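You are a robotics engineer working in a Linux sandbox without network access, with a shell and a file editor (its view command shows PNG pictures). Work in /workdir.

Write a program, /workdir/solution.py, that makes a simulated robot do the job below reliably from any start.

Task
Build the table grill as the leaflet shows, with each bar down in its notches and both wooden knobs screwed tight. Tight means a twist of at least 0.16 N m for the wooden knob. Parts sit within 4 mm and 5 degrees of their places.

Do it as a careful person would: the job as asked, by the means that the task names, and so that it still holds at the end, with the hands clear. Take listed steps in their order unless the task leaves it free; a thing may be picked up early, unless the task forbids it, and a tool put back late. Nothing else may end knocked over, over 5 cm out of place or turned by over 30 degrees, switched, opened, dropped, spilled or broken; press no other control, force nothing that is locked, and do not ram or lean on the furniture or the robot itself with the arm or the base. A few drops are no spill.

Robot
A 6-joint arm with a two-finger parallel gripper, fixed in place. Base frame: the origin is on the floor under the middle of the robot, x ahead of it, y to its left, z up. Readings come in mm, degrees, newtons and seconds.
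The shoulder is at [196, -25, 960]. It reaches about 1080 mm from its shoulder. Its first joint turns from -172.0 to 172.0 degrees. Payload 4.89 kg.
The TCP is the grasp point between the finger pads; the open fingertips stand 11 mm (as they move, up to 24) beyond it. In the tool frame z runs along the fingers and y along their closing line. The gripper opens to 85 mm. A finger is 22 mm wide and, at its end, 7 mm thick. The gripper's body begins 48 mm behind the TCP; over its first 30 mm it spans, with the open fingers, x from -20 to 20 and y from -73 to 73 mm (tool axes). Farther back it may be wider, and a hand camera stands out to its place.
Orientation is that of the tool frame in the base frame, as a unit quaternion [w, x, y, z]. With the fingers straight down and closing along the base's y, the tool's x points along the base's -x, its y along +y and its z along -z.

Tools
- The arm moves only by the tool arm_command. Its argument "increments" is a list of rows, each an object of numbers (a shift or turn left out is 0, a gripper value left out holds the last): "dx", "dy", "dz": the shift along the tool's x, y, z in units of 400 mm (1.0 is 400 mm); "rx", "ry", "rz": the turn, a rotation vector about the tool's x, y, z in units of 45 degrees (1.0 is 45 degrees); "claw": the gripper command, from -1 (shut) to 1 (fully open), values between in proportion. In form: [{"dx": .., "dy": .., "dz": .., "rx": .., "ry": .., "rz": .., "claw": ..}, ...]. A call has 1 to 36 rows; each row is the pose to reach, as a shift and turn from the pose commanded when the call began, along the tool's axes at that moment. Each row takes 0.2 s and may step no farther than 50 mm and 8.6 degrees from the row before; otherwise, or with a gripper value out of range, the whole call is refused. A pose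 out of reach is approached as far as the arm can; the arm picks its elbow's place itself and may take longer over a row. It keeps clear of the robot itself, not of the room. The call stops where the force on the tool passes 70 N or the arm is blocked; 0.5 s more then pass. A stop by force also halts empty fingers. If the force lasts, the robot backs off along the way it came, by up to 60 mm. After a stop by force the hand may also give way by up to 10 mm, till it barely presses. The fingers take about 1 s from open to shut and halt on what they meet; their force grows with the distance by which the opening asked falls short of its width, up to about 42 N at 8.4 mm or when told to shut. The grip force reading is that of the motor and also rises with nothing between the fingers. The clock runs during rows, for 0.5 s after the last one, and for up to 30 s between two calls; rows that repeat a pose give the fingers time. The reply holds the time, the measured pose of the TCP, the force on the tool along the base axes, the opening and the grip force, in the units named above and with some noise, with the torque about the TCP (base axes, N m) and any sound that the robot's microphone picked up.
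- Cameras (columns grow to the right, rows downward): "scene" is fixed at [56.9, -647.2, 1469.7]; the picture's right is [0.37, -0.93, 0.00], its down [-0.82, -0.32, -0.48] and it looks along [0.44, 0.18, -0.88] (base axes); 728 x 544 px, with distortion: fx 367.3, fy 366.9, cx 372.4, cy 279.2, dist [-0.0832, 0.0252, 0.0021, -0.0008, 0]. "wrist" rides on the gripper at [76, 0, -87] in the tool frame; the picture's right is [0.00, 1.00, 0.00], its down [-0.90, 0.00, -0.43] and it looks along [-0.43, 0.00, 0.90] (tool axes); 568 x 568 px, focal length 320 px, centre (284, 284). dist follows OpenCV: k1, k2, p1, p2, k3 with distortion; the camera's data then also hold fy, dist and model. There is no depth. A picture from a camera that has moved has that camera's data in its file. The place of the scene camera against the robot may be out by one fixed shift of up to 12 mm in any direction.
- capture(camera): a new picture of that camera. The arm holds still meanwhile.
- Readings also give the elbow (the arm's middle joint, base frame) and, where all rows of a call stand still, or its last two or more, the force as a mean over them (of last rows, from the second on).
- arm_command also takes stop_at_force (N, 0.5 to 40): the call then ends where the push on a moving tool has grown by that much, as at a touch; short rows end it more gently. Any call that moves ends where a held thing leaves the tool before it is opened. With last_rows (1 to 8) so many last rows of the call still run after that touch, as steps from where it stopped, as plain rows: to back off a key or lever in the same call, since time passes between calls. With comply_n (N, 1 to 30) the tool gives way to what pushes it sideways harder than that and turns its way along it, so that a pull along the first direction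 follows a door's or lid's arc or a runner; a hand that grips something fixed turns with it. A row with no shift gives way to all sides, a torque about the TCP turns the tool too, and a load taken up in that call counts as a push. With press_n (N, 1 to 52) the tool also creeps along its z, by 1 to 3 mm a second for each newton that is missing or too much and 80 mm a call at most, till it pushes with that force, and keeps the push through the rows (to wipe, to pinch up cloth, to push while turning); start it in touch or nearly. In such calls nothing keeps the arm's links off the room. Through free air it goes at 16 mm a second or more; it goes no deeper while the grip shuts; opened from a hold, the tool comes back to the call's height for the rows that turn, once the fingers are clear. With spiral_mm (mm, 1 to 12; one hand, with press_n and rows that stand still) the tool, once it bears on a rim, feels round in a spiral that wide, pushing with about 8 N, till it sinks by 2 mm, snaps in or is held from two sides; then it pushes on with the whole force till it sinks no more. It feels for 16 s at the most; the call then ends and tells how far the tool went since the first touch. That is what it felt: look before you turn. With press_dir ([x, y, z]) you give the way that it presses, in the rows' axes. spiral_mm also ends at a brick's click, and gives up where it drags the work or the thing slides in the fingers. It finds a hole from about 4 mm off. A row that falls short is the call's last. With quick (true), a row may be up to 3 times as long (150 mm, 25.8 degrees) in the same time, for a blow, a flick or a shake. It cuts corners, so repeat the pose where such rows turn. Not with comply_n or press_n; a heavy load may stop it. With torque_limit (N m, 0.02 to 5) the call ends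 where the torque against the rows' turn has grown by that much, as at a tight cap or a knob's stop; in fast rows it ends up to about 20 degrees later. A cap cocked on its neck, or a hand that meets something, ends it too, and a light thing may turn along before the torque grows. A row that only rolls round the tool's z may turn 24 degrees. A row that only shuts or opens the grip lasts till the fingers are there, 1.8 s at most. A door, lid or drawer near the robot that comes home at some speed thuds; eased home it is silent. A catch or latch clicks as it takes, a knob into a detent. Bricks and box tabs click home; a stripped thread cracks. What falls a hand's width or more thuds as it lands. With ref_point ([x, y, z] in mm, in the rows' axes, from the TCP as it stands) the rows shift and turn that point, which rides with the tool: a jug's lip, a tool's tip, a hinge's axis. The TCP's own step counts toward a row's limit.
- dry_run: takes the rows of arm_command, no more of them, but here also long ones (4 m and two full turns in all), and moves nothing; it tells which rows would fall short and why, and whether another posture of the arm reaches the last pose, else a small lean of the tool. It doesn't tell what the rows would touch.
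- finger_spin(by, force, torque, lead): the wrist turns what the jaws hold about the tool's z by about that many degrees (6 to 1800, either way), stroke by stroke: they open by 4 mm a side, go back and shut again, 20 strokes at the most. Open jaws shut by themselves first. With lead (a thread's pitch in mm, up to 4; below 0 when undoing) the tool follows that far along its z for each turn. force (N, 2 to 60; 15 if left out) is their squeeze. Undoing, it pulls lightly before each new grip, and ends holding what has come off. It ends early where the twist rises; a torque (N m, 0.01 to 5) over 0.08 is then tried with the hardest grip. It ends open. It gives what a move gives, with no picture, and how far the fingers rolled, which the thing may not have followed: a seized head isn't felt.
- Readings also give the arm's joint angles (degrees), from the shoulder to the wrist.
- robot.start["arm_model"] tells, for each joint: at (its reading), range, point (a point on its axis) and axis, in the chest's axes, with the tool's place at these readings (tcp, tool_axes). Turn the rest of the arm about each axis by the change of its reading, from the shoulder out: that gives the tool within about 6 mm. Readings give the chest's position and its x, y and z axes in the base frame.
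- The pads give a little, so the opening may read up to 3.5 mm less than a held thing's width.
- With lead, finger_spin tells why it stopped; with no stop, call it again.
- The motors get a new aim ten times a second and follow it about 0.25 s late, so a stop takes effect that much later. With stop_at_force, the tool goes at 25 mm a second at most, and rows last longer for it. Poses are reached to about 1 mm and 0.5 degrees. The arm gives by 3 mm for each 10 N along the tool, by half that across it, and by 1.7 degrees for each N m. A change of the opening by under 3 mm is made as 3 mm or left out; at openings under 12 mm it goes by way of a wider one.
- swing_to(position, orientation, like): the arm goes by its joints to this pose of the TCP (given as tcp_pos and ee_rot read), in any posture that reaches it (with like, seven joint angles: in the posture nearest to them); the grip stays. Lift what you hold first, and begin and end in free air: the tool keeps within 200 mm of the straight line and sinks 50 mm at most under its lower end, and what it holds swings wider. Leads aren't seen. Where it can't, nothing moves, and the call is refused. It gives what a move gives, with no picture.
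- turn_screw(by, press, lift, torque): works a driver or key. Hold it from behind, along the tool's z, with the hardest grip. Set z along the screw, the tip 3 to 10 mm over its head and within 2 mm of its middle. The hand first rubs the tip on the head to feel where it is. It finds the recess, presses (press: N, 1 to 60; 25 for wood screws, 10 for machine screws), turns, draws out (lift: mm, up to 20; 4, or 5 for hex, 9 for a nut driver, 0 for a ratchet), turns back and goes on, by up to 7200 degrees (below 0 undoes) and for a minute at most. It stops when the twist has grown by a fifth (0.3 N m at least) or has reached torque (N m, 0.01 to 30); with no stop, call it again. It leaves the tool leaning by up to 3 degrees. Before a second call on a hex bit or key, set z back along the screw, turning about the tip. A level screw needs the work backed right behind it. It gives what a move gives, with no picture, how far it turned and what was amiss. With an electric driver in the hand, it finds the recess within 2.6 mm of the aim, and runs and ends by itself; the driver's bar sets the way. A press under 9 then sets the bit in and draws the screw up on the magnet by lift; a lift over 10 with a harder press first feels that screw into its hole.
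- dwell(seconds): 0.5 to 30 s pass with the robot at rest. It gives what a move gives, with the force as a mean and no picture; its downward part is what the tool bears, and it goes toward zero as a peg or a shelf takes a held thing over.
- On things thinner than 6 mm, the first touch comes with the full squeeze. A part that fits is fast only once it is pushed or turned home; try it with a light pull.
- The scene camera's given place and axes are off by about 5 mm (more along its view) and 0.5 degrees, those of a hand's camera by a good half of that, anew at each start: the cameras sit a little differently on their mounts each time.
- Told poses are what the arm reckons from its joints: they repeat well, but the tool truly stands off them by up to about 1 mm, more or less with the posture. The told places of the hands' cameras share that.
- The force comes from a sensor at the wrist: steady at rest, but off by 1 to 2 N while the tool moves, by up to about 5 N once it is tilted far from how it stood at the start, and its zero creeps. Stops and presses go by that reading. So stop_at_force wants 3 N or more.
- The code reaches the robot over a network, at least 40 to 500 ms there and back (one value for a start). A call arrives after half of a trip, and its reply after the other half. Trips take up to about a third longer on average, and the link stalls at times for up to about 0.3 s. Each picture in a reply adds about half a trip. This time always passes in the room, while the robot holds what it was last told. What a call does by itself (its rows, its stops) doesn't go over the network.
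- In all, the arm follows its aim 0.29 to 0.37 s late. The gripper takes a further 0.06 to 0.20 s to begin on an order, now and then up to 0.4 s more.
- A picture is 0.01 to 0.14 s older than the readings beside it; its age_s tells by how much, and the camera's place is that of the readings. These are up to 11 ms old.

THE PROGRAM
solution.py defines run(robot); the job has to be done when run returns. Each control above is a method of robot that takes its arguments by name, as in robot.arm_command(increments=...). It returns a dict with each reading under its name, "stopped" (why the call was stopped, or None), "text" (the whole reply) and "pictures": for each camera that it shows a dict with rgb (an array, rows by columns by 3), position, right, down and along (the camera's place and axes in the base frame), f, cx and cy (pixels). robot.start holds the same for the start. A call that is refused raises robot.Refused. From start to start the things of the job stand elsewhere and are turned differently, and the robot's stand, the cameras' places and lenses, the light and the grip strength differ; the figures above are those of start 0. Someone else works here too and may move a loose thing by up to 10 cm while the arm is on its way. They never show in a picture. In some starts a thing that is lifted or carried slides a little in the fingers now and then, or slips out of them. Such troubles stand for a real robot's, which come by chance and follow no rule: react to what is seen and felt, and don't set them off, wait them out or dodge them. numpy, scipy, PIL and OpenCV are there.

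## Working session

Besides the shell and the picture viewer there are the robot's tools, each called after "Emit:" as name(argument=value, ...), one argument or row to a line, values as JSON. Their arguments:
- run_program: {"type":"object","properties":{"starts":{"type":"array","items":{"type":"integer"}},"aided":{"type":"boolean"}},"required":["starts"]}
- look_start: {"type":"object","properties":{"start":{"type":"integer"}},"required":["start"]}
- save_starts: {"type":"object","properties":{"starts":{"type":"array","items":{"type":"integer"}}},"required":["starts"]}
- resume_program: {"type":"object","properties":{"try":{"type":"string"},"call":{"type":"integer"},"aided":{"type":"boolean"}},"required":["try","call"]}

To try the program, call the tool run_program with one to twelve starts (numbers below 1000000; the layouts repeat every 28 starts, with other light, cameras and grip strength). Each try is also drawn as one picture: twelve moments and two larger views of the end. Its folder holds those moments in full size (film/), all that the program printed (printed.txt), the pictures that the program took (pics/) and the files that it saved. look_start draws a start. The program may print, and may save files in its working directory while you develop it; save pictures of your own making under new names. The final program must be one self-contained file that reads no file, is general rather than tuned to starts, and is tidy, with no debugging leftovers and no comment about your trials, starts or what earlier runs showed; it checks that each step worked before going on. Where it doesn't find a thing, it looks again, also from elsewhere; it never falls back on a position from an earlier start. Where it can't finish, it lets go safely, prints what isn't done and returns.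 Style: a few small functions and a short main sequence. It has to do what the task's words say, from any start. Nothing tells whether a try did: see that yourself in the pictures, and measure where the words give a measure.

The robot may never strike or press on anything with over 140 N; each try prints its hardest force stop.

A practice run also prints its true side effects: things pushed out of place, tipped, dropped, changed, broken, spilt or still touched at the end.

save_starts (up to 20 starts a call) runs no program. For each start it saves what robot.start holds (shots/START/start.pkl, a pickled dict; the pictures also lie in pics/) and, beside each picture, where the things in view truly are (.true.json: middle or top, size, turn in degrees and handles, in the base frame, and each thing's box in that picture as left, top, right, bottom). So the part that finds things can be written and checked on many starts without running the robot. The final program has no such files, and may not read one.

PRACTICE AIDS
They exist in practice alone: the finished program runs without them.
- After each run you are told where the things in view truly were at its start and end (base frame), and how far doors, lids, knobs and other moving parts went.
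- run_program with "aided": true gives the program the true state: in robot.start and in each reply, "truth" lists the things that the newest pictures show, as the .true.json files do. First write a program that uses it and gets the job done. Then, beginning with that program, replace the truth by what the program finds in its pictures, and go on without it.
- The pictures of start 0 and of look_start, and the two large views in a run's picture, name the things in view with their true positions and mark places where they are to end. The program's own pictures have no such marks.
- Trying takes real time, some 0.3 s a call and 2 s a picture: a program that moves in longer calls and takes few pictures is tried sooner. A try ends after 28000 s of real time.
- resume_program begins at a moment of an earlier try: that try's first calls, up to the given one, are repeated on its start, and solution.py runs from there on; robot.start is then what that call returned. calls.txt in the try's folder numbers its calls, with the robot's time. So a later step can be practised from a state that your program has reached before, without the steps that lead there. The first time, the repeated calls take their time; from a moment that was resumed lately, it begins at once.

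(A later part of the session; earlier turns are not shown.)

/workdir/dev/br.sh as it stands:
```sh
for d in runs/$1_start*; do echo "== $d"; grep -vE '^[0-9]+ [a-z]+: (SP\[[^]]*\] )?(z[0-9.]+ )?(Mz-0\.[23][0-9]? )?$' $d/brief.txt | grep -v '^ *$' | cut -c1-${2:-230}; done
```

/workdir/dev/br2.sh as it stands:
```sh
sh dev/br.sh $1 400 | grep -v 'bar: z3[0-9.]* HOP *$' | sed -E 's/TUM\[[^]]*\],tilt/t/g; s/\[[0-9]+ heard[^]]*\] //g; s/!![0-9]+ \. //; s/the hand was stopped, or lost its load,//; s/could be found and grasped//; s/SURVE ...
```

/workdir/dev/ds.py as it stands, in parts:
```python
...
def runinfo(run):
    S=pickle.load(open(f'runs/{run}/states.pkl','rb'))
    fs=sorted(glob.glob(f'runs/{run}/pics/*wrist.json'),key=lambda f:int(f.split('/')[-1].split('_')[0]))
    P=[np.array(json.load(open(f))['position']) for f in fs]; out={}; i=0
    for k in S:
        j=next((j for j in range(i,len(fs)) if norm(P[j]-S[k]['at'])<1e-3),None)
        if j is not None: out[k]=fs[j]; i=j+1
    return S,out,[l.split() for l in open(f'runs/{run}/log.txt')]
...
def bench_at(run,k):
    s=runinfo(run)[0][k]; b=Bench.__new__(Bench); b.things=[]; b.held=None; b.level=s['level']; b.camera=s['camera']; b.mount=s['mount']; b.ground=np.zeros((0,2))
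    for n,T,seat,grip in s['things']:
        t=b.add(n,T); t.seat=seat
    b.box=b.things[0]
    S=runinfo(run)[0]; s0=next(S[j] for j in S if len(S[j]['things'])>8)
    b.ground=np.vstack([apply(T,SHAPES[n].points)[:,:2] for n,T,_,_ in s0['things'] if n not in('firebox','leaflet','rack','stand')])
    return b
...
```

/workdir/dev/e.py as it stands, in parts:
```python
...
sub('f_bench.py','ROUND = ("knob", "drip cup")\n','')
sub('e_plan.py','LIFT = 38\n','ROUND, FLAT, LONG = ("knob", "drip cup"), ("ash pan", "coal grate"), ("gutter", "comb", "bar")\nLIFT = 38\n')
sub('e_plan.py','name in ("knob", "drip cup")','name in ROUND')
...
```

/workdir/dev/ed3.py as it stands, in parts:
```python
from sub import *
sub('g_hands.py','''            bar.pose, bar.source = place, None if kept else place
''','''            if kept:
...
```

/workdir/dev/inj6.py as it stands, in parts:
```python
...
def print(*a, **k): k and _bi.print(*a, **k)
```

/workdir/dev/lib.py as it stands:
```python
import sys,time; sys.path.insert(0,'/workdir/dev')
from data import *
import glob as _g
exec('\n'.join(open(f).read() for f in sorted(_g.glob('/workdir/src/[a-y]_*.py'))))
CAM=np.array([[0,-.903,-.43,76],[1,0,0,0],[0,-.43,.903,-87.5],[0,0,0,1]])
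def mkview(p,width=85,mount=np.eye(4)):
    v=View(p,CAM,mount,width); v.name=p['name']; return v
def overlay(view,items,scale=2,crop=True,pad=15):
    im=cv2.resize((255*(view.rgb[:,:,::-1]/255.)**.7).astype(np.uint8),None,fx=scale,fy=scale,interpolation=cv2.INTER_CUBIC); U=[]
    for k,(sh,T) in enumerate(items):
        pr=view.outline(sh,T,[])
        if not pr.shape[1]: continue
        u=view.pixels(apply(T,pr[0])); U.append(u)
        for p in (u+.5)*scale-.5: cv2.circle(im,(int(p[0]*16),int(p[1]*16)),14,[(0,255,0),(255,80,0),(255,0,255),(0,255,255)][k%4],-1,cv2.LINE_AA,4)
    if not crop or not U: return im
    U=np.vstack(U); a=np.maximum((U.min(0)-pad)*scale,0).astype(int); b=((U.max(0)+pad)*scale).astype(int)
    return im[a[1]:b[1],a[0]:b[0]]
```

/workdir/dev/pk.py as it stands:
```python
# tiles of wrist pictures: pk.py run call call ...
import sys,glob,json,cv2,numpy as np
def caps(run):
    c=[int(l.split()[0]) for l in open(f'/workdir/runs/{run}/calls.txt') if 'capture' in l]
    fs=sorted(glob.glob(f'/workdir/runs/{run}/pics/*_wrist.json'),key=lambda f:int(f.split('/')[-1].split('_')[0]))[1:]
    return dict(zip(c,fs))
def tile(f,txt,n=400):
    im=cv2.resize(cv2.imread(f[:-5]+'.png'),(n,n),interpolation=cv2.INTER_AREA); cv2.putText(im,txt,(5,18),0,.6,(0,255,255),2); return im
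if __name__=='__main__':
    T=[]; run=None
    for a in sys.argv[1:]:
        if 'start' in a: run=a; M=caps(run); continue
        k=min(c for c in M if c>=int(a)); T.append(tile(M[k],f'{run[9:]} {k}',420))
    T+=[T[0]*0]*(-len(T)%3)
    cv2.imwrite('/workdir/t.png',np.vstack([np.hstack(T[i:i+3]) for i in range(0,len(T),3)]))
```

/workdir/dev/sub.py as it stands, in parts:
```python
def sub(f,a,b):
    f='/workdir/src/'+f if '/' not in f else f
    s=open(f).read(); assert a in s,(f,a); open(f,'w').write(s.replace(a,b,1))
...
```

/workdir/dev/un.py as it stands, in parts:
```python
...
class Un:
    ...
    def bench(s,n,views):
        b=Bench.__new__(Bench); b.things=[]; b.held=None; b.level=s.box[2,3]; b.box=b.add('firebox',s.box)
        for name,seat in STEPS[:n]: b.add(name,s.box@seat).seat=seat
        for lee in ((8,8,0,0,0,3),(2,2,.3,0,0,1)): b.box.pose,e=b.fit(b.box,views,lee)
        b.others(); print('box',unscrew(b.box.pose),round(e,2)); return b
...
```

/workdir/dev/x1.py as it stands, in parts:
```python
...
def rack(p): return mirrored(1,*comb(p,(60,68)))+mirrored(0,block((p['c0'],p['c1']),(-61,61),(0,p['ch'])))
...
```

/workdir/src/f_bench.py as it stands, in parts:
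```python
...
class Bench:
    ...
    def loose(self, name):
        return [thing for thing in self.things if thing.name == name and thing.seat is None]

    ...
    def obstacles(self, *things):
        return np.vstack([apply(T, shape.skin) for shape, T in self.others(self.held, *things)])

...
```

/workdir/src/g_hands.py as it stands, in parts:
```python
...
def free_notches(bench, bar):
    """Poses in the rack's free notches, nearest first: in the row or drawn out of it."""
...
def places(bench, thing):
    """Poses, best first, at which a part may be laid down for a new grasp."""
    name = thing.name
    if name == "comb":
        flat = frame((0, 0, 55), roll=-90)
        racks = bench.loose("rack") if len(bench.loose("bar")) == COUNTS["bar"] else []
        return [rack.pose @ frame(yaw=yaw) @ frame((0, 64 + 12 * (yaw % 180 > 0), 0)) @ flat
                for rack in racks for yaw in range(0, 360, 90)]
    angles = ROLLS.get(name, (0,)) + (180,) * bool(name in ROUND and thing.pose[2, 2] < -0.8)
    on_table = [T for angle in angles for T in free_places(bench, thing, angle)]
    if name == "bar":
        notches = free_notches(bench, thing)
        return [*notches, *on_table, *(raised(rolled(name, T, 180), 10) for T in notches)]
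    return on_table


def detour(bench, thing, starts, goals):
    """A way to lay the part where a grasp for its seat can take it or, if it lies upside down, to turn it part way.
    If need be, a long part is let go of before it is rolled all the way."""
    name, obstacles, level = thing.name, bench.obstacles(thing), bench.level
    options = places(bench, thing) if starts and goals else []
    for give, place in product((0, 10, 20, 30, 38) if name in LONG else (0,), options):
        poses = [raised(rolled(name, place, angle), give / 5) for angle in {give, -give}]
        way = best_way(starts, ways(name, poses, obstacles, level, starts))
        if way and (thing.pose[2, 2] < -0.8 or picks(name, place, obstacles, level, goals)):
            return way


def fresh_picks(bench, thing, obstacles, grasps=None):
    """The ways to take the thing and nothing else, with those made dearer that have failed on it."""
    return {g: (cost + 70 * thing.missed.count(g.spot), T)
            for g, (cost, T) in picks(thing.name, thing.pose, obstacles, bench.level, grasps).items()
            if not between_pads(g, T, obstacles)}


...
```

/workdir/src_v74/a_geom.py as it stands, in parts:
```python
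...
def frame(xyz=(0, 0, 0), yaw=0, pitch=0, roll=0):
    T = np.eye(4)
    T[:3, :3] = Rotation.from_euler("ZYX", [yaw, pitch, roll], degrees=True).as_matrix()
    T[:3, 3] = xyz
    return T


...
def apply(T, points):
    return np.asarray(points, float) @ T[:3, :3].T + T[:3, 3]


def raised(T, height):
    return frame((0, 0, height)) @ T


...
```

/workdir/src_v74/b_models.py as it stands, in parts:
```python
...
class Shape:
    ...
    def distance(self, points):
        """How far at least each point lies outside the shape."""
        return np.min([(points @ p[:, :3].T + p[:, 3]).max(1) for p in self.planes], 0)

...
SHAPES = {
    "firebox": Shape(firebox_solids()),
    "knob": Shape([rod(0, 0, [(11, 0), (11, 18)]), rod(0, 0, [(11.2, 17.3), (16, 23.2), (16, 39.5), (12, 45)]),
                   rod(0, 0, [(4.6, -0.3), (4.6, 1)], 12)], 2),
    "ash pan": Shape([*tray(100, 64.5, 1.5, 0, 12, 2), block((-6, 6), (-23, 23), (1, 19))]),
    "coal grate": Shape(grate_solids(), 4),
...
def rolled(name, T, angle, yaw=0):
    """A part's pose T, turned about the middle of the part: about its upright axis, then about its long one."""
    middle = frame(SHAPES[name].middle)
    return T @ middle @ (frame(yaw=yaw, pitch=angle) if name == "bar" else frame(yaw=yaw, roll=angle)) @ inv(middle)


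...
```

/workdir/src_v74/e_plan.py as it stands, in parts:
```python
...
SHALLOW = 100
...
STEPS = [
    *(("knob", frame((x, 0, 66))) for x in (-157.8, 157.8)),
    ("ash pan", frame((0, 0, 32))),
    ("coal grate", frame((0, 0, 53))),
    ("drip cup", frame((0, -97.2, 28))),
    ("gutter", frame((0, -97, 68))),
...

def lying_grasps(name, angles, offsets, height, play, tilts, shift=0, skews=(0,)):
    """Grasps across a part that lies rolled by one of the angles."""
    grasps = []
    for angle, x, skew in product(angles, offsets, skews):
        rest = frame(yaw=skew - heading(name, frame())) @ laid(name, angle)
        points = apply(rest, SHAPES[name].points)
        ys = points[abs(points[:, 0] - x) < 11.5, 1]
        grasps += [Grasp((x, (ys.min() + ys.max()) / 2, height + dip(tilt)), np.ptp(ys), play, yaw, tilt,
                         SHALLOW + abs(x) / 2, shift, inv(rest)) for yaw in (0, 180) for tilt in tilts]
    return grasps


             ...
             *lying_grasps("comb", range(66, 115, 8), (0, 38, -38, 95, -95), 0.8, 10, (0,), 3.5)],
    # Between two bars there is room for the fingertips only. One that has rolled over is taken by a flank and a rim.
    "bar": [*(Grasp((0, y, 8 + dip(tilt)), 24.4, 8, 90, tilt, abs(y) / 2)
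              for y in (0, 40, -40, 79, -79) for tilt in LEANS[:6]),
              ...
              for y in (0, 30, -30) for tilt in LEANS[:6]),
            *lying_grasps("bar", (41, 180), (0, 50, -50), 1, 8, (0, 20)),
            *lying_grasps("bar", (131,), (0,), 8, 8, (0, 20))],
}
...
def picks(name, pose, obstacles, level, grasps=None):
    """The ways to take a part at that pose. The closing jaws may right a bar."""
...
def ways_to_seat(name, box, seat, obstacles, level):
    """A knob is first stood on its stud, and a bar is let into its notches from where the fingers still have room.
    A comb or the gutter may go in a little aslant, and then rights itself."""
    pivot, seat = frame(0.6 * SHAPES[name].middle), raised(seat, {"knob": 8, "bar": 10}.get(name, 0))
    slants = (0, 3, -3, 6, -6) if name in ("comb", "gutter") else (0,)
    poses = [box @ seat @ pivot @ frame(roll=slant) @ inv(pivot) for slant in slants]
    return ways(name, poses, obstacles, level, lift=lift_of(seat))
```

Emit:
run_program(
  starts=[1056,1051,1049,1057],
  aided=true,
)

```text
start 1056: the program ran to its end; ended at 1188 s after 426 calls; force stops 0; side effects: none; picture: runs/080_start1056/film.png
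truly, at the start (base frame, mm): grill firebox middle [741.0, 56.0, 793.0], turned -87.0 degrees; ash pan middle [587.0, 360.0, 759.0], turned 81.0 degrees; coal grate middle [809.0, 381.0, 760.0], turned -61.0 degrees; notched comb middle [537.0, -7.0, 781.0], turned -79.0 degrees; notched comb middle [574.0, 0.0, 781.0], turned -79.0 degrees; grill bar middle [791.0, -176.0, 791.0], turned -83.0 degrees; grill bar middle [796.0, -213.0, 791.0], turned -83.0 degrees; grill bar middle [800.0, -251.0, 791.0], turned -83.0 degrees; grill bar middle [805.0, -289.0, 791.0], turned -83.0 degrees; grill bar middle [810.0, -326.0, 791.0], turned -83.0 degrees; grill bar middle [815.0, -364.0, 791.0], turned -83.0 degrees; drip cup middle [614.0, -188.0, 765.0], turned -165.0 degrees; fat gutter middle [630.0, -344.0, 759.0], turned -70.0 degrees; wooden knob middle [699.0, -503.0, 766.0], turned 90.0 degrees; wooden knob middle [553.0, -174.0, 766.0], turned 109.0 degrees; comb stand middle [556.0, -3.0, 758.0], turned -79.0 degrees
truly, at the end (base frame, mm): grill firebox middle [740.0, 54.0, 793.0], turned -90.0 degrees; ash pan middle [587.0, 360.0, 759.0], turned 81.0 degrees; coal grate middle [763.0, 54.0, 813.0], turned -90.0 degrees; notched comb middle [815.0, 53.0, 839.0], turned -90.0 degrees; notched comb middle [715.0, 53.0, 834.0], turned -90.0 degrees; grill bar middle [765.0, 148.0, 853.0], turned -90.0 degrees; grill bar middle [791.0, -187.0, 803.0], turned 99.0 degrees; grill bar middle [800.0, -223.0, 791.0], turned -81.0 degrees; grill bar middle [764.0, 34.0, 853.0], turned -90.0 degrees; grill bar middle [764.0, 72.0, 853.0], turned -90.0 degrees; grill bar middle [764.0, 110.0, 853.0], turned 90.0 degrees; drip cup middle [668.0, 54.0, 793.0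], turned -114.0 degrees; fat gutter middle [668.0, 54.0, 827.0], turned -90.0 degrees; wooden knob middle [699.0, -503.0, 766.0], turned 90.0 degrees; wooden knob middle [553.0, -174.0, 766.0], turned 109.0 degrees; bar rack middle [801.0, -242.0, 775.0], turned -81.0 degrees

start 1051: the program ran to its end; ended at 1044 s after 347 calls; force stops 0; side effects: none; picture: runs/080_start1051/film.png
truly, at the start (base frame, mm): grill firebox middle [759.0, 44.0, 793.0], turned -90.0 degrees; ash pan middle [671.0, 370.0, 759.0], turned -76.0 degrees; coal grate middle [889.0, 375.0, 760.0], turned 76.0 degrees; notched comb middle [582.0, 104.0, 781.0], turned -81.0 degrees; notched comb middle [620.0, 111.0, 781.0], turned -81.0 degrees; grill bar middle [818.0, -191.0, 791.0], turned -94.0 degrees; grill bar middle [816.0, -228.0, 791.0], turned -94.0 degrees; grill bar middle [813.0, -266.0, 791.0], turned -94.0 degrees; grill bar middle [811.0, -304.0, 791.0], turned -94.0 degrees; grill bar middle [808.0, -342.0, 791.0], turned -94.0 degrees; grill bar middle [805.0, -380.0, 791.0], turned -94.0 degrees; drip cup middle [912.0, -45.0, 765.0], turned 116.0 degrees; fat gutter middle [669.0, -290.0, 759.0], turned -84.0 degrees; wooden knob middle [855.0, -458.0, 766.0], turned 141.0 degrees; wooden knob middle [588.0, -183.0, 766.0], turned 99.0 degrees
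truly, at the end (base frame, mm): grill firebox middle [761.0, 45.0, 793.0], turned -90.0 degrees; ash pan middle [671.0, 370.0, 759.0], turned -76.0 degrees; coal grate middle [785.0, 44.0, 813.0], turned 89.0 degrees; notched comb middle [836.0, 45.0, 839.0], turned -90.0 degrees; notched comb middle [736.0, 45.0, 834.0], turned -90.0 degrees; grill bar middle [785.0, 140.0, 853.0], turned -90.0 degrees; grill bar middle [785.0, 102.0, 853.0], turned -90.0 degrees; grill bar middle [785.0, 26.0, 853.0], turned -90.0 degrees; grill bar middle [785.0, 64.0, 853.0], turned -90.0 degrees; grill bar middle [786.0, -12.0, 853.0], turned -90.0 degrees; grill bar middle [785.0, -50.0, 853.0], turned -90.0 degrees; drip cup middle [689.0, 45.0, 793.0], turned 125.0 degrees; fat gutter middle [688.0, 45.0, 827.0], turned -90.0 degrees; wooden knob middle [855.0, -458.0, 766.0], turned 141.0 degrees; wooden knob middle [588.0, -183.0, 766.0], turned 99.0 degrees; comb stand middle [601.0, 108.0, 758.0], turned -81.0 degrees

start 1049: the program ran to its end; ended at 1262 s after 443 calls; force stops 0; side effects: none; picture: runs/080_start1049/film.png
truly, at the start (base frame, mm): grill firebox middle [787.0, 75.0, 793.0], turned -100.0 degrees; ash pan middle [641.0, 425.0, 759.0], turned 82.0 degrees; coal grate middle [960.0, 416.0, 760.0], turned -97.0 degrees; notched comb middle [544.0, 107.0, 781.0], turned -105.0 degrees; notched comb middle [580.0, 97.0, 781.0], turned -105.0 degrees; grill bar middle [833.0, -179.0, 791.0], turned -94.0 degrees; grill bar middle [830.0, -217.0, 791.0], turned -94.0 degrees; grill bar middle [828.0, -254.0, 791.0], turned -94.0 degrees; grill bar middle [825.0, -292.0, 791.0], turned -94.0 degrees; grill bar middle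 [823.0, -330.0, 791.0], turned -94.0 degrees; grill bar middle [820.0, -368.0, 791.0], turned -94.0 degrees; drip cup middle [672.0, -182.0, 765.0], turned 74.0 degrees; fat gutter middle [525.0, -162.0, 759.0], turned -92.0 degrees; wooden knob middle [688.0, -403.0, 766.0], turned -89.0 degrees; wooden knob middle [639.0, -255.0, 766.0], turned -26.0 degrees; comb stand middle [562.0, 102.0, 758.0], turned -105.0 degrees
truly, at the end (base frame, mm): grill firebox middle [780.0, 78.0, 793.0], turned -99.0 degrees; ash pan middle [641.0, 425.0, 759.0], turned 82.0 degrees; coal grate middle [803.0, 74.0, 813.0], turned -100.0 degrees; notched comb middle [854.0, 66.0, 839.0], turned -99.0 degrees; notched comb middle [755.0, 82.0, 834.0], turned -99.0 degrees; grill bar middle [819.0, 167.0, 853.0], turned -99.0 degrees; grill bar middle [814.0, 130.0, 853.0], turned -99.0 degrees; grill bar middle [807.0, 92.0, 853.0], turned -99.0 degrees; grill bar middle [830.0, -316.0, 801.0], turned -94.0 degrees; grill bar middle [801.0, 55.0, 853.0], turned -99.0 degrees; grill bar middle [794.0, 18.0, 853.0], turned -99.0 degrees; drip cup middle [709.0, 90.0, 793.0], turned 90.0 degrees; fat gutter middle [709.0, 89.0, 827.0], turned 80.0 degrees; wooden knob middle [688.0, -403.0, 766.0], turned -89.0 degrees; wooden knob middle [639.0, -255.0, 766.0], turned -26.0 degrees; bar rack middle [830.0, -305.0, 775.0], turned -94.0 degrees

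start 1057: the program ran to its end; ended at 1024 s after 355 calls; force stops 0; side effects: none; picture: runs/080_start1057/film.png
truly, at the start (base frame, mm): grill firebox middle [728.0, 243.0, 793.0], turned -91.0 degrees; ash pan middle [620.0, 626.0, 759.0], turned 72.0 degrees; coal grate middle [883.0, 572.0, 760.0], turned -58.0 degrees; notched comb middle [543.0, 308.0, 781.0], turned -95.0 degrees; notched comb middle [581.0, 304.0, 781.0], turned -95.0 degrees; grill bar middle [833.0, -65.0, 791.0], turned -111.0 degrees; grill bar middle [819.0, -101.0, 791.0], turned -111.0 degrees; grill bar middle [806.0, -136.0, 791.0], turned -111.0 degrees; grill bar middle [792.0, -172.0, 791.0], turned -111.0 degrees; grill bar middle [778.0, -207.0, 791.0], turned -111.0 degrees; grill bar middle [765.0, -243.0, 791.0], turned -111.0 degrees; drip cup middle [860.0, 33.0, 765.0], turned -88.0 degrees; fat gutter middle [535.0, -127.0, 759.0], turned -92.0 degrees; wooden knob middle [597.0, -111.0, 766.0], turned -23.0 degrees; wooden knob middle [629.0, -202.0, 766.0], turned -51.0 degrees; comb stand middle [562.0, 306.0, 758.0], turned -95.0 degrees
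truly, at the end (base frame, mm): grill firebox middle [727.0, 244.0, 793.0], turned -94.0 degrees; ash pan middle [620.0, 626.0, 759.0], turned 72.0 degrees; coal grate middle [751.0, 241.0, 813.0], turned -94.0 degrees; notched comb middle [801.0, 237.0, 839.0], turned -94.0 degrees; notched comb middle [702.0, 245.0, 834.0], turned -95.0 degrees; grill bar middle [759.0, 336.0, 853.0], turned -94.0 degrees; grill bar middle [756.0, 298.0, 853.0], turned -94.0 degrees; grill bar middle [753.0, 260.0, 853.0], turned -94.0 degrees; grill bar middle [750.0, 222.0, 853.0], turned -94.0 degrees; grill bar middle [747.0, 184.0, 853.0], turned -94.0 degrees; grill bar middle [744.0, 146.0, 853.0], turned -94.0 degrees; drip cup middle [654.0, 250.0, 793.0], turned -84.0 degrees; fat gutter middle [656.0, 250.0, 827.0], turned 85.0 degrees; wooden knob middle [597.0, -111.0, 766.0], turned -23.0 degrees; wooden knob middle [629.0, -202.0, 766.0], turned -51.0 degrees; comb stand middle [562.0, 306.0, 758.0], turned -95.0 degrees
```

```bash
cd /workdir; sh dev/br2.sh 080
```

```text
/080_start1049| |28 grate: INJ5 T(4,0,6;-0) SLID57/80(0,0,2,0,0,0) SP[-2.6,-1.7,-1.0] z52.2 |49 cup: INJ6 T(0,0,7;-0) SLID33/79(0,0,3,0,-1,0) SP[-1.2,-2.2,-0.2] z27.5 |70 gutter: INJ5 T(2,-1,6;-0) SLID56/82(0,0,2,0,1,0) SP[-5.4,5.6,-1.9] z66.4 |92 comb: INJ6.5 T(1,0,8;-0) SP[-0.3,2.3,-0.1] SITS93/87 z65.4 |114 comb: INJ6.5 T(1,0,8;-0) SLID70/76(0,0,5,0,0,0) SP[-1.6,1.8,-0.1] z63.2 |135 bar: HOPDROP3/7 z38.8 HOP |147 bar: t0/1 z32.2 HOP |181 bar: HOPDROP3/10 z48.8 HOP |193 bar: t0/1 HOPDROP3/10 z48.8 HOP |209 bar: t0/1 z31.2 HOP |273 bar: HOPDROP5/10 z48.9 HOP |285 bar: t87/87  DETOUR z32.1 HOP |302 bar:  DETOUR z102.5 |323 bar: t87/88  DETOUR z102.0 |348 bar:  DETOUR COST100 !!356 the jaws missed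 the bar |356 bar: t83/83  DETOUR COST100 !!370 the jaws missed the bar |370 bar: t88/87  DETOUR COST125 !!384 the jaws missed the bar |384 bar: t84/83  DETOUR COST100 !!398 the jaws missed the bar |398 bar: t85/84  DETOUR COST125 !!412 the jaws missed the bar |412 bar: t87/86  DETOUR COST100 !!426 the jaws missed the bar |426 bar: t85/84  DETOUR COST125 !!440 the jaws missed the bar |END 443 t1262 cpu375|
/080_start1051| |28 grate: INJ5 T(1,0,6;-0) SLID49/77(0,0,3,0,0,0) SP[-2.8,-1.8,-1.0] z51.7 |49 cup: INJ6 T(1,0,7;-0) SLID26/82(0,0,4,0,-1,0) SP[1.3,0.8,0.1] z27.3 |70 gutter: INJ5 T(0,-1,4;1) SLID69/88(0,0,2,0,0,0) SP[0.9,0.6,-0.2] z67.8 |91 comb: INJ6.5 T(0,-1,7;-0) SLID69/80(0,0,3,0,0,0) SP[0.7,1.3,-0.1] z59.5 |112 comb: INJ6.5 T(0,-1,7;-0) SLID66/74(0,0,4,0,-1,0) SP[3.5,2.2,-1.2] z62.5 |133 bar: HOPDROP4/7 z38.9 HOP |145 bar: t3/3 z102.0 |198 bar: HOPDROP3/10 z49.2 HOP |210 bar: t0/1 HOPDROP4/10 z49.8 HOP |226 bar: t44/43  DETOUR z32.3 HOP |243 bar:  DETOUR z102.5 |264 bar:  DETOUR COST100 !!272 the jaws missed the bar |272 bar: t0/1 z102.4 |327 bar: T(3,0,3;-0) z101.9 |END 347 t1043 cpu217|
/080_start1056| |28 grate: INJ5 T(0,-1,9;-0) SLID27/77(0,0,6,0,0,0) SP[-2.1,-1.3,-3.4] z49.3 |49 cup: INJ6 T(-1,-1,6;-0) SLID35/81(0,0,3,0,-2,0) SP[1.5,-0.6,-2.7] z25.4 |70 gutter: INJ5 T(0,-1,4;-0) SLID68/77(0,0,1,0,0,0) z67.6 |89 comb: INJ6.5 T(0,0,5;-0) SP[0.9,-1.0,-0.3] SITS86/76 z64.2 |111 comb: INJ6.5 T(0,0,6;-0) SP[1.5,-3.2,-1.7] SITS49/72 T(0,0,4;-0) T(0,0,3;-0) H55/59(0,0,4,0,1,0) SP[-1.6,-0.9,-3.0] z67.2 |152 bar: HOPDROP3/7 z39.4 HOP |164 bar: t0/1 z31.4 HOP |198 bar: HOPDROP5/10 z48.5 HOP |210 bar: t138/138  DETOUR  DETOUR HOPDROP4/7 z38.3 HOP |230 bar: t3/3 z101.6 |255 bar:  DETOUR  DETOUR z31.4 HOP |270 bar:  DETOUR z101.0 |291 bar:  DETOUR  DETOUR z31.2 HOP |306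 bar:  DETOUR  DETOUR z101.7 |329 bar:  DETOUR !!339 the jaws missed the bar |339 bar: t0/1 !!353 the jaws missed the bar |353 bar: t0/1 !!367 the jaws missed the bar |367 bar: t0/1 !!381 the jaws missed the bar |381 bar: t0/1 !!395 the jaws missed the bar |395 bar: t0/1 !!409 the jaws missed the bar |409 bar: t0/1 !!423 the jaws missed the bar |END 426 t1188 cpu373|
/080_start1057| |28 grate: INJ5 T(2,-1,6;-0) SLID41/82(0,0,3,0,-1,0) SP[-1.0,0.7,-1.7] z50.8 |49 cup: INJ6 T(-1,-1,7;-0) SLID28/80(0,0,4,0,-1,0) SP[0.3,-1.2,-0.3] z27.5 |70 gutter: INJ5 !!77 the hand met something above the gutter |77 gutter: t0/1 t0/3 T(1,-1,-3;-0) z66.7 |109 comb: INJ6.5 T(1,-2,8;-0) SLID72/83(0,0,4,0,0,0) SP[0.4,-0.3,0.2] z59.4 |130 comb: INJ6.5 T(2,-1,8;-0) SP[-2.1,-1.3,-0.5] SITS62/62 T(1,-2,7;1) SLID68/76(0,0,3,0,-1,0) SP[-1.9,-0.4,-0.1] z64.2 |159 bar: HOPDROP2/7 z39.5 HOP |171 bar: t0/1 z32.0 HOP |186 bar: H77/81(0,0,-2,0,-2,0) z102.2 |205 bar: HOPDROP6/10 z49.0 HOP |217 bar: t0/1 z102.0 |240 bar: HOPDROP7/10 z49.0 HOP |252 bar: t0/1 z102.0 |END 355 t1024 cpu234|
```

```bash
cd /workdir; awk '$1>=329 && $1<=356' runs/080_start1056/log.txt | cut -c1-170; awk '$1>=348 && $1<=358' runs/080_start1049/log.txt | cut -c1-170; cd dev; python pk.py 080_start1056 331 336 343 080_start1049 350 353 362
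```

```text
329  860   fit firebox 2 4 0.62 [ 0.  -0.2 -0.1 -0.   0.   0. ]  true[-0.1 -0.4 -0.2] tilt0
329  860   fit bar 2 0.7 0.74 [-0.2 -0.6 -0.2 -0.   0.  -0. ]  true[-0.2 -0.7 -0.5] tilt3
329  860   fit bar 2 5 0.74 [-0.3 -0.8  0.1 -0.5  0.1 -0.1]  true[-0.2 -0.5 -0.8] tilt3
329  860   fit bar 2 0.7 0.81 [-0.  -0.4 -0.4  0.2  0.3  0.1]  true[-0.1 -0.9 -0.3] tilt3
329  860   fit bar 2 5 0.79 [ 0.1  0.  -1.3  3.   0.1  0.2]  true[-0.2 -1.5  0.6] tilt3
329  860   fit bar 2 0.7 0.76 [-0.1 -0.4 -0.5  0.   0.4 -0. ]  true[ 0.3 -0.9 -0.2] tilt3
329  860   fit bar 2 5 0.76 [-0.1 -0.5 -1.1 -0.5  0.2 -0. ]  true[ 0.3 -0.8  0.4] tilt3
329  860   fit bar 2 0.7 0.75 [ 0.3 -0.7 -0.3 -0.1  0.4  0.1]  true[ 0.  -0.6 -0.4] tilt3
329  860   fit bar 2 5 0.76 [ 0.3 -0.9  0.  -0.5  0.8  0.4]  true[ 0.  -0.3 -0.7] tilt3
329  860 build_in bar 
332  865   fit bar 1 10 0.62 [ 0.3  0.5  0.   0.   0.  -0.1] hand true[-0.2 -0.3  0.4] tilt138
332  865   fit bar 1 12 0.71 [ 0.4  0.3 -0.  -0.  -0.   0. ] hand true[ 0.7 -0.7 -0.6] tilt0
332  865   fit rack 1 12 0.47 [-0.4  0.1  0.  -0.  -0.   0. ] hand 
332  865 sight bar True true[-0.2 -0.3  0.4] tilt138 cpu0
332  865 hop False cpu0
332  865 detour bar starts 2 goals 23 found False cpu6
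334  874   fit bar 1 10 0.68 [ 0.4 -0.2 -0.   0.  -0.  -0.1] hand true[ 1.2 -0.8 -0.6] tilt0
334  874   fit bar 1 12 0.64 [ 0.3 -0.3  0.   0.   0.   0. ] hand true[ 0.1 -0.6  0.4] tilt138
334  874   fit rack 1 12 0.47 [ 0.1  0.2 -0.   0.   0.  -0. ] hand 
334  874 sight bar True true[ 1.2 -0.8 -0.6] tilt0 cpu0
337  882   fit bar 1 4 0.81 [ 0.3  0.2 -0.1 -0.   0.  -0.1]  true[ 0.8 -1.  -0.6] tilt0
337  882   fit bar 2 4 0.75 [ 0.3  0.1  0.  -0.   0.  -0.1]  true[ 0.8 -0.9 -0.7] tilt0
338  886     arm_co stop_a=5 [ 801.7 -262.2  811.3] F [ 0.7  0.3 -0.9] Mz 0.04 w 30.4 
339  887     arm_co [ 801.6 -262.3  810.9] F [ 0.8  0.8 -0.7] Mz 0.04 w 4.8 
339  887 !! MISHAP hop the jaws missed the bar
339  887 build_in bar 
340  889     arm_co [ 801.7 -262.7  810.8] F [ 1.  -0.1 -1.4] Mz 0.05 w 12.0 
348  904   fit bar 3 12 0.71 [-0.2 -3.6  0.   0.   0.   0. ] hand true[ 0.4 -1.2  0.4] tilt138
348  904   fit rack 3 12 0.47 [ 3.8 -0.1 -0.   0.  -0.   0. ] hand 
348  904 tumbled true[0.,-0.3,-0.5],tilt0/1 cpu18
348  904 sight bar True true[ 0.  -0.3 -0.5] tilt0 cpu19
351  931   fit bar 1 4 0.76 [-1.1  0.2  0.2  0.   0.  -0. ]  true[ 1.2 -0.6 -0.7] tilt0
351  931   fit bar 4 4 0.71 [-0.   0.1  0.3  0.  -0.   0. ]  true[ 0.1 -0.4 -0.8] tilt0
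352  936     arm_co stop_a=5 [ 843.2 -255.2  812.8] F [1.1 1.1 0.4] Mz 0.03 w 30.4 
353  937     arm_co [ 843.3 -255.1  812.6] F [ 1.1  1.  -0.1] Mz 0.02 w 5.2 
353  937 !! MISHAP hop the jaws missed the bar
353  937 build_in bar 
354  938     arm_co [ 843.3 -255.2  812.6] F [ 1.6  0.8 -0.5] Mz 0.04 w 12.0 
348  929   fit firebox 2 4 0.68 [ 0.  -0.2 -0.   0.   0.   0. ]  true[-0.2 -0.2 -0.8] tilt0
348  929   fit bar 2 0.7 0.79 [-0.7  0.3  0.6 -0.1  0.4  0.4]  true[ 0.3 -0.3 -1.8] tilt3
348  929   fit bar 2 5 0.78 [-0.8  0.3  1.3 -0.9  0.8  0.3]  true[ 0.4 -0.2 -2.6] tilt3
348  929   fit bar 2 0.7 0.72 [-0.6  0.3 -0.3 -0.4  0.3  0.4]  true[ 0.3 -1.3 -1. ] tilt3
348  929   fit bar 2 5 0.70 [-0.5  0.4 -0.2  0.4  0.2  0.5]  true[ 0.2 -1.4 -1.1] tilt3
348  929   fit bar 2 0.7 0.80 [ 0.4 -0.   0.3  0.4 -0.1  0.3]  true[ 0.5 -0.5 -1.6] tilt3
348  929   fit bar 2 5 0.78 [ 0.7 -0.   0.4  0.9 -0.1  0.3]  true[ 0.1 -0.5 -1.7] tilt3
348  929   fit bar 2 0.7 0.85 [0.2 0.2 0.2 0.3 0.1 0.4]  true[-0.  -1.2 -1.4] tilt3
348  929   fit bar 2 5 0.85 [ 0.2  0.4 -0.   1.1  0.1  0.5]  true[-0.1 -1.4 -1.3] tilt3
348  929   fit bar 2 0.7 0.84 [-0.3  0.2  0.4  0.1  0.3  0.4]  true[ 0.7 -0.7 -1.7] tilt3
348  929   fit bar 2 5 0.84 [-0.3  0.2  0.7  0.1  0.4  0.4]  true[ 0.7 -0.7 -1.9] tilt3
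348  929 build_in bar 
351  935   fit bar 1 10 0.54 [-0.1 -0.2  0.   0.  -0.  -0.1] hand true[-0.1 -0.8 -1. ] tilt87
351  935   fit rack 1 12 0.54 [ 0.5 -0.3  0.  -0.  -0.  -0. ] hand 
351  935 sight bar True true[-0.1 -0.8 -1. ] tilt87 cpu0
351  935 hop False cpu0
351  935 detour bar starts 7 goals 22 found True cpu3
351  935   grasp 48 w22.613691542974884 lean 47 slant 47 q6 -48
351  935 take bar  
354  945   fit bar 1 4 0.74 [-0.4  0.3 -0.   0.   0.  -0. ]  true[ 0.3 -1.1 -1. ] tilt87
354  945   fit bar 2 4 0.65 [-0.1  0.1  0.2  0.   0.  -0. ]  true[ 0.  -0.9 -1.2] tilt87
355  950     arm_co stop_a=5 [ 825.8 -304.7  813.1] F [0.  0.8 2.1] Mz 0.01 w 30.5 
356  952     arm_co [ 826.3 -303.   818.6] F [ 0.7  6.9 14.6] Mz -0.02 w 6.0 
356  952 !! MISHAP take the jaws missed the bar
356  952 build_in bar 
357  955     arm_co [ 826.1 -303.   819. ] F [-0.1 -0.5  2.1] Mz 0.04 w 12.8 
```

View /workdir/t.png

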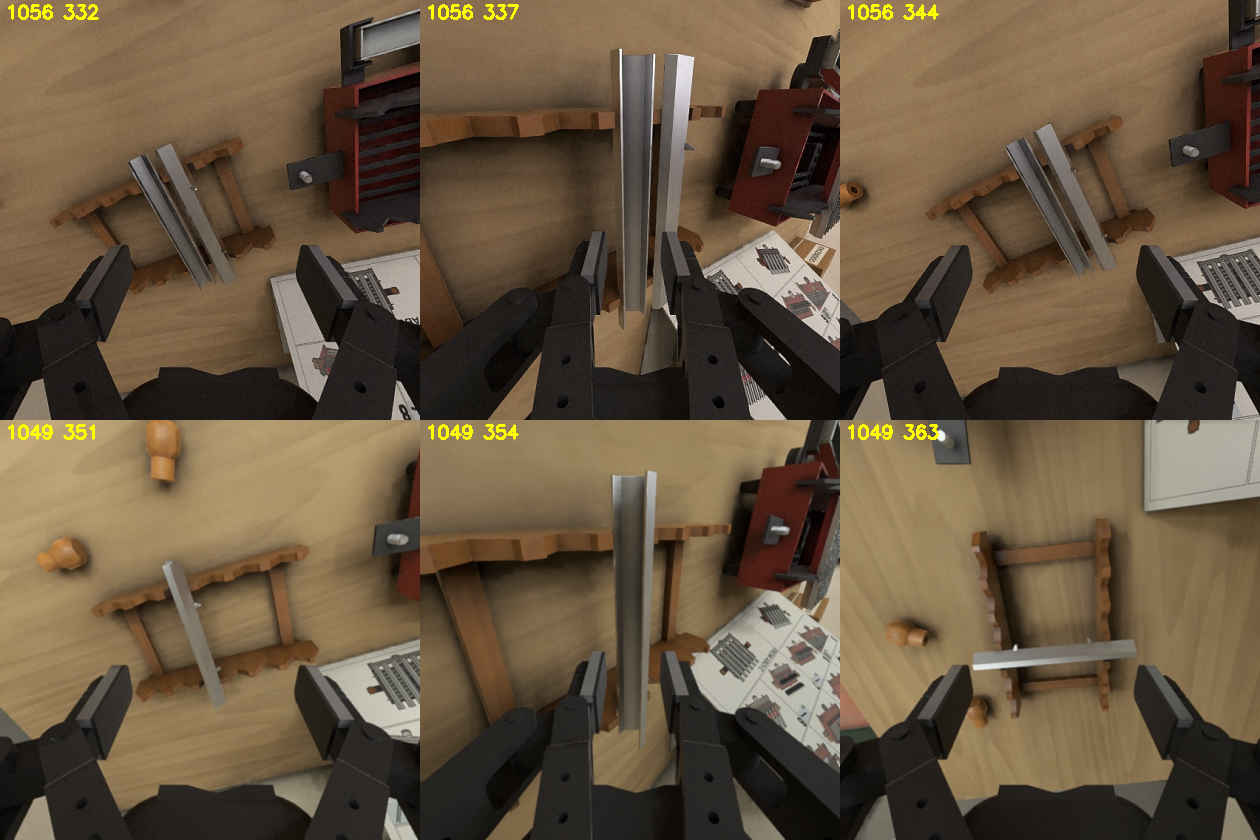

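```bash
cd /workdir; for f in runs/0[2-7]*/brief.txt; do grep -H "left the\|thing left" $f | grep -v DROP | sed -E 's/runs\///; s/\/brief.txt//' | cut -c1-130; done | awk '{print}' | head -70; echo; grep -c . runs/0*/brief.txt | wc -l
```

```text
024_start16:158 comb: f80(1,-2,0,0,0,0) [166 stopped in row 6: the held thing left the tool; the commande] [166 stopped in row 6: 
024_start16:232 bar: [240 stopped in row 7: the held thing left the tool; the commande] [240 stopped in row 7: the held thing left
025_start1:154 gutter: [163 in row 5: the held thing left the too 659,-219,860] !!163 the gutter didn't come up 
025_start26:125 pan: [134 in row 5: the held thing left the too 677,410,856] !!134 the ash pan didn't come up 
025_start26:134 pan: TUM84 [147 in row 6: the held thing left the too 677,409,865] !!147 the ash pan didn't come up 
025_start26:238 comb: [248 in row 15: the held thing left the to 775,142,949] !!248 the arm was stopped on its way 
025_start26:265 comb: TUM14 unseen TUM54 [285 in row 26: the held thing left the to 912,137,946] !!285 the arm was stopped on its 
032_start1:168 gutter: [177 in row 8: the held thing left the too 660,-219,946] !!177 the gutter didn't come up 
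036_start5:84 comb: TUM true[0.5-0.5-0.]tilt97/98 DETOUR COST148 [97 in row 7: the held thing left the too 648,356,794] SETDOWN z5
036_start5:171 comb: SETDOWN z6.2 TUM none unseen SEEK TUM true[-192.4758.2-24.1]tilt97/177 TUM none unseen TUM none TUM true[0.6-
036_start5:246 comb: TUM none unseen SEEK TUM true[0.7-0.4-0.4]tilt0/1 TUM true[0.1-0.40.]tilt97/98 DETOUR COST148 [283 in row 5: 
036_start5:290 comb: TUM none unseen SEEK TUM none TUM true[0.6-0.-0.1]tilt0/1 TUM true[0.8-0.8-0.3]tilt97/98 DETOUR COST148 [345 
036_start5:352 comb: TUM none unseen SEEK TUM true[1.-0.7-0.3]tilt0/1 TUM true[0.2-0.70.2]tilt97/98 DETOUR COST148 [389 in row 6: 
036_start5:396 comb: TUM none unseen SEEK TUM true[0.1-0.8-0.4]tilt0/1 TUM true[0.5-0.1-0.]tilt97/98 DETOUR COST148 [433 in row 6:
036_start5:440 comb: TUM none unseen SEEK TUM true[0.2-0.7-0.5]tilt0/1 TUM true[0.8-0.70.2]tilt97/98 DETOUR COST148 [477 in row 5:
036_start5:477 comb: TUM true[0.8-0.10.5]tilt90/89 DETOUR COST148 [489 in row 1: the held thing left the too 637,367,777] !!489 th
036_start7:54 gutter: TUM true[0.11.8-0.5]tilt0/1 [67 in row 6: the held thing left the too 685,-171,887] !!67 the gutter didn't c
041_start39:136 pan: [146 heard: thud] [146 in row 6: the held thing left the too 757,353,946] !!146 the hand was stopped, or lost
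041_start47:152 cup: [161 heard: thud] [161 in row 8: the held thing left the too 670,-346,946] !!161 the hand was stopped, or los
041_start47:230 comb: [239 in row 8: the held thing left the too 574,107,946] !!239 the hand was stopped, or lost its load, as it 
042_start53:159 gutter: [168 in row 6: the held thing left the too 601,-123,876] !!168 the hand was stopped, or lost its load, as 
043_start35:28 knob: DRAG DETOUR [48 in row 8: the held thing left the too 707,-28,947] !!48 the hand was stopped, or lost its loa
043_start35:350 bar: [359 in row 7: the held thing left the too 945,-164,843] z49.0 HOP 
043_start44:28 knob: DRAG [49 heard: thud] [49 in row 8: the held thing left the too 723,-48,946] !!49 the hand was stopped, or lo
043_start54:220 comb: [229 in row 8: the held thing left the too 689,124,944] !!229 the hand was stopped, or lost its load, as it 
044_start57:93 comb: TUM[1.6,-0.,-0.6],tilt90/90 DETOUR COST100 SETDOWN [107 heard: thud] [107 in row 23: the held thing left the 
044_start57:107 comb: TUM[1.4,0.,-0.9],tilt90/91 TUM[1.3,0.2,-1.2],tilt90/92 DETOUR COST100 [125 in row 1: the held thing left the
044_start57:140 comb: TUM[1.1,-0.1,-0.7],tilt90/88 DETOUR COST119 [155 in row 6: the held thing left the too 752,-143,862] !!155 t
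050_start49:114 grate: [123 in row 8: the held thing left the too 864,559,946] !!123 the hand was stopped, or lost its load, as it
054_start1036:131 grate: DETOUR [140 heard: thud] [140 in row 8: the held thing left the too 1100,-147,944] !!140 the hand was sto
061_start1038:288 bar: [297 in row 7: the held thing left the too 896,-249,842] z49.1 HOP 
062_start2:42 knob: TUM[-1.7,-0.5,-1.1],tilt90/92 ASK4 DETOUR ASK4 COST100 [55 in row 7: the held thing left the too 768,-311,932]
065_start13:413 comb: TUM[-1.3,-0.7,0.4],tilt90/88 DETOUR COST119 [428 in row 7: the held thing left the too 650,185,894] !!428 th
065_start13:441 comb: TUM[-0.7,-0.5,-0.1],tilt90/91 DETOUR COST119 [456 in row 6: the held thing left the too 694,252,869] !!456 t
065_start13:456 comb: TUM[-1.1,-0.3,0.4],tilt90/88 DETOUR COST119 SETDOWN [470 in row 6: the held thing left the too 731,156,947] 
065_start19:454 comb: TUM[-0.2,-1.3,-1.9],tilt90/92 DETOUR COST119 [469 in row 6: the held thing left the too 633,258,778] !!470 t
065_start19:482 comb: TUM[-1.1,-1.6,-1.4],tilt90/91 DETOUR COST119 [496 in row 1: the held thing left the too 599,242,778] !!496 t
065_start19:496 comb: TUM[-0.8,-1.5,-1.3],tilt90/92 DETOUR COST119 [511 in row 3: the held thing left the too 587,233,777] !!512 t
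065_start19:512 comb: TUM[-0.4,-0.9,-1.4],tilt90/93 DETOUR COST119 [524 in row 2: the held thing left the too 572,220,778] !!524 t
065_start19:538 comb: TUM[-0.3,-0.8,-1.8],tilt90/92 DETOUR COST100 [552 in row 2: the held thing left the too 601,195,778] !!552 t
065_start19:552 comb: TUM[-1.,-1.3,-1.],tilt90/88 DETOUR COST119 [567 in row 3: the held thing left the too 558,205,795] !!567 the
065_start19:567 comb: TUM[-0.9,-1.8,-1.3],tilt90/92 DETOUR COST119 [579 in row 1: the held thing left the too 616,156,778] !!579 t
065_start19:579 comb: TUM[-0.5,-0.9,-1.2],tilt90/92 DETOUR COST119 [593 in row 2: the held thing left the too 555,204,778] !!593 t
065_start25:114 grate: [123 in row 8: the held thing left the too 809,536,944] !!123 the hand was stopped, or lost its load, as it
068_start20:345 comb: [354 heard: thud] [354 in row 8: the held thing left the too 536,-6,944] !!354 the hand was stopped, or lost
069_start2:261 comb: TUM[-1.1,-0.5,-1.9],tilt90/91 DETOUR COST119 [276 in row 1: the held thing left the too 713,9,797] !!276 the 
070_start11:74 comb: TUM[-1.2,0.4,0.1],tilt90/93 DETOUR COST148 [89 heard: thud] [89 in row 7: the held thing left the too 584,154
070_start14:105 comb: DETOUR COST148 [116 in row 7: the held thing left the too 595,100,884] !!116 the hand was stopped, or lost i
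070_start14:137 comb: TUM[-1.1,0.6,-0.4],tilt90/90 COST90 [150 in row 7: the held thing left the too 762,-194,945] !!150 the hand 
070_start15:106 comb: DETOUR COST148 [117 heard: thud] [117 in row 7: the held thing left the too 562,5,885] !!117 the hand was st
070_start7:103 comb: TUM[-0.7,1.4,-0.6],tilt90/91 DETOUR COST148 [121 in row 6: the held thing left the too 782,324,896] !!121 the
070_start7:121 comb: TUM[-0.7,1.7,-0.1],tilt90/91 DETOUR COST119 [135 in row 8: the held thing left the too 788,303,946] !!135 the
070_start7:135 comb: TUM[-0.6,1.4,-0.2],tilt90/90 DETOUR COST100 [151 in row 8: the held thing left the too 807,310,943] !!151 the
071_start14:117 comb: TUM[-0.7,0.8,-0.6],tilt97/97 DETOUR COST119 SETDOWN [135 in row 13: the held thing left the to 780,-146,944]
071_start14:178 comb: TUM[-1.1,0.3,-0.2],tilt90/89 DETOUR COST148 [191 in row 5: the held thing left the too 786,-38,886] !!191 th

206
```

```bash
cd /workdir; grep -H "bar:.*\(COST1\|DETOUR\|missed\)" runs/0[2-7]*/brief.txt | sed -E 's/runs\///; s/\/brief.txt//; s/TUM\[[^]]*\],tilt/t/g' | cut -c1-140 | tail -50
```

```text
029_start12:11 bar: !!19 the jaws missed the bar 
029_start12:36 bar: !!44 the jaws missed the bar 
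029_start12:73 bar: TUM47 unseen !!87 the jaws missed the bar 
029_start12:110 bar: TUM53 DETOUR !!124 the jaws missed the bar 
032_start2:215 bar: DETOUR z31.5 
032_start2:247 bar: DETOUR z32.4 
032_start2:279 bar: DETOUR z32.4 
032_start2:311 bar: DETOUR z32.4 
032_start2:343 bar: DETOUR z31.9 
032_start2:356 bar: DETOUR z101.8 
032_start7:255 bar: DETOUR z31.8 
032_start7:287 bar: DETOUR z32.2 
032_start7:319 bar: DETOUR z31.9 
042_start30:222 bar:  DETOUR COST100 z101.8 
043_start35:271 bar:  DETOUR COST115 z102.2 
061_start1038:209 bar:  DETOUR COST100 z101.8 
```

```bash
cd /workdir && export OMP_NUM_THREADS=1 OPENBLAS_NUM_THREADS=1 && cat > dev/br1.py <<'EOF'
# coverage of rolled bars on the rack
from ds import *
from multiprocessing import Pool
def settle(b,rack,x,roll):
    sh=SHAPES['bar']; T=rolled('bar',rack.pose@frame((x,0,70)),roll); pts=sh.skin[abs(abs(sh.skin[:,1])-64)<4]
    while rack.shape.distance(apply(inv(rack.pose)@T,pts)).min()>0.2: T=raised(T,-0.3)
    return T
def job(a):
    run,x,roll,nb=a; S=runinfo(run)[0]; k=min(k for k in S if sum(t[2] is not None for t in S[k]['things'])>=6); b=bench_at(run,k)
    bars=b.loose('bar'); rack=b.loose('rack')[0]; t=bars[0]
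    for o in bars[1+len(nb):]: b.things.remove(o)
    for o,xx in zip(bars[1:],nb): o.pose=rack.pose@frame((xx,0,30))
    t.pose=settle(b,rack,x,roll); obs=b.obstacles(t); starts=fresh_picks(b,t,obs)
    goals=ways_to_seat('bar',b.box.pose,STEPS[9][1],obs,b.level); firm=[g for g in goals if g.cost<SHALLOW]
    w=detour(b,t,starts,firm)
    if not w: return f'{roll}:-({len(starts)})'
    g,A,B=w; P=B@inv(g.pose); ang=np.degrees(np.arccos(-g.pose[2,2]*.9999))
    return f"{roll}:g{ang:.0f}c{g.cost:.0f}>{np.degrees(np.arccos(P[2,2]*.9999)):.0f}{'T' if P[2,3]<b.level+24 else ''}"
if __name__=='__main__':
    for run in ('075_start1056','075_start1052'):
        for nb in ((),(57,95)):
            print(run,nb,*Pool(2).map(job,[(run,19,r,nb) for r in (44,87,110,138,180,-138,-110,-87,-44)]))
EOF
time python dev/br1.py
```

```text
075_start1056 () 44:g20c0>1 87:g45c100>1 110:-(3) 138:-(8) 180:g179c100>179 -138:-(8) -110:-(4) -87:g41c100>1 -44:g1c0>1
075_start1056 (57, 95) 44:-(0) 87:-(3) 110:-(3) 138:-(4) 180:g179c100>179 -138:-(4) -110:-(0) -87:g41c100>1 -44:g1c0>1
075_start1052 () 44:g1c0>1 87:g41c100>1 110:-(3) 138:-(7) 180:g179c100>179 -138:-(9) -110:-(3) -87:g45c100>1 -44:g10c0>1
075_start1052 (57, 95) 44:-(0) 87:-(1) 110:-(3) 138:-(4) 180:g179c100>179 -138:-(3) -110:-(0) -87:g45c100>1 -44:g10c0>1
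real	1m40.196s
user	3m8.683s
sys	0m0.326s
```

```bash
cd /workdir/dev && export OMP_NUM_THREADS=1 OPENBLAS_NUM_THREADS=1 && cat > ed4.py <<'EOF'
from sub import *
sub('e_plan.py','def lying_grasps(name, angles, offsets, height, play, tilts, shift=0, skews=(0,)):','def lying_grasps(name, angles, offsets, height, play, tilts, shift=0, skews=(0,), cost=SHALLOW):')
sub('e_plan.py','SHALLOW + abs(x) / 2, shift, inv(rest))','cost + abs(x) / 2, shift, inv(rest))')
sub('e_plan.py','''One that has rolled over is taken by a flank and a rim.
''','''One that has rolled over is taken across,
    # with the fingertips reaching past it unless the table is in their way.
''')
sub('e_plan.py','''            *lying_grasps("bar", (41, 180), (0, 50, -50), 1, 8, (0, 20)),
            *lying_grasps("bar", (131,), (0,), 8, 8, (0, 20))],''','''            *lying_grasps("bar", (49, 90), (0, 30, -30), -5, 8, (0, 20)),
            *lying_grasps("bar", (131,), (0, 30, -30), 7, 8, (0, 20)),
            *lying_grasps("bar", (41, 180), (0, 50, -50), 1, 8, (0, 20), cost=2 * SHALLOW)],''')
sub('g_hands.py','''        notches = free_notches(bench, thing)
        return [*notches, *on_table, *(raised(rolled(name, T, 180), 10) for T in notches)]
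''','''        notches = free_notches(bench, thing)
        rolls = (88, -88, 180) if thing.pose[2, 3] < bench.level + 35 else (88, -88)
        return [*notches, *on_table, *(raised(rolled(name, T, angle), 10) for angle in rolls for T in notches)]
''')
sub('g_hands.py','''        if way and (thing.pose[2, 2] < -0.8 or picks(name, place, obstacles, level, goals)):
''','''        helps = thing.pose[2, 2] < -0.8 or (name == "bar" and place[2, 2] > thing.pose[2, 2] + 0.4)
        if way and (helps or picks(name, place, obstacles, level, goals)):
''')
EOF
python ed4.py; cd ..; time python dev/br1.py
```

```text
075_start1056 () 44:g20c0>1 87:g49c100>1 110:g90c115>30 138:g131c100>88 180:g131c100>88 -138:g90c100>88 -110:g52c100>1 -87:g49c100>1 -44:g1c0>1
075_start1056 (57, 95) 44:g90c115>30 87:-(6) 110:-(10) 138:g160c200>118 180:g131c100>88 -138:g131c100>88 -110:g52c115>1 -87:g49c100>1 -44:g1c0>1
075_start1052 () 44:g1c0>1 87:g52c100>1 110:g49c115>1 138:g90c100>88 180:g131c100>88 -138:g131c100>88 -110:g52c115>1 -87:g49c100>1 -44:g10c0>1
075_start1052 (57, 95) 44:g90c100>20 87:-(6) 110:-(9) 138:g160c200>118 180:g128c100>88 -138:g131c100>88 -110:g52c115>1 -87:g49c100>1 -44:g10c0>1
real	1m46.365s
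user	3m17.235s
sys	0m0.312s
```

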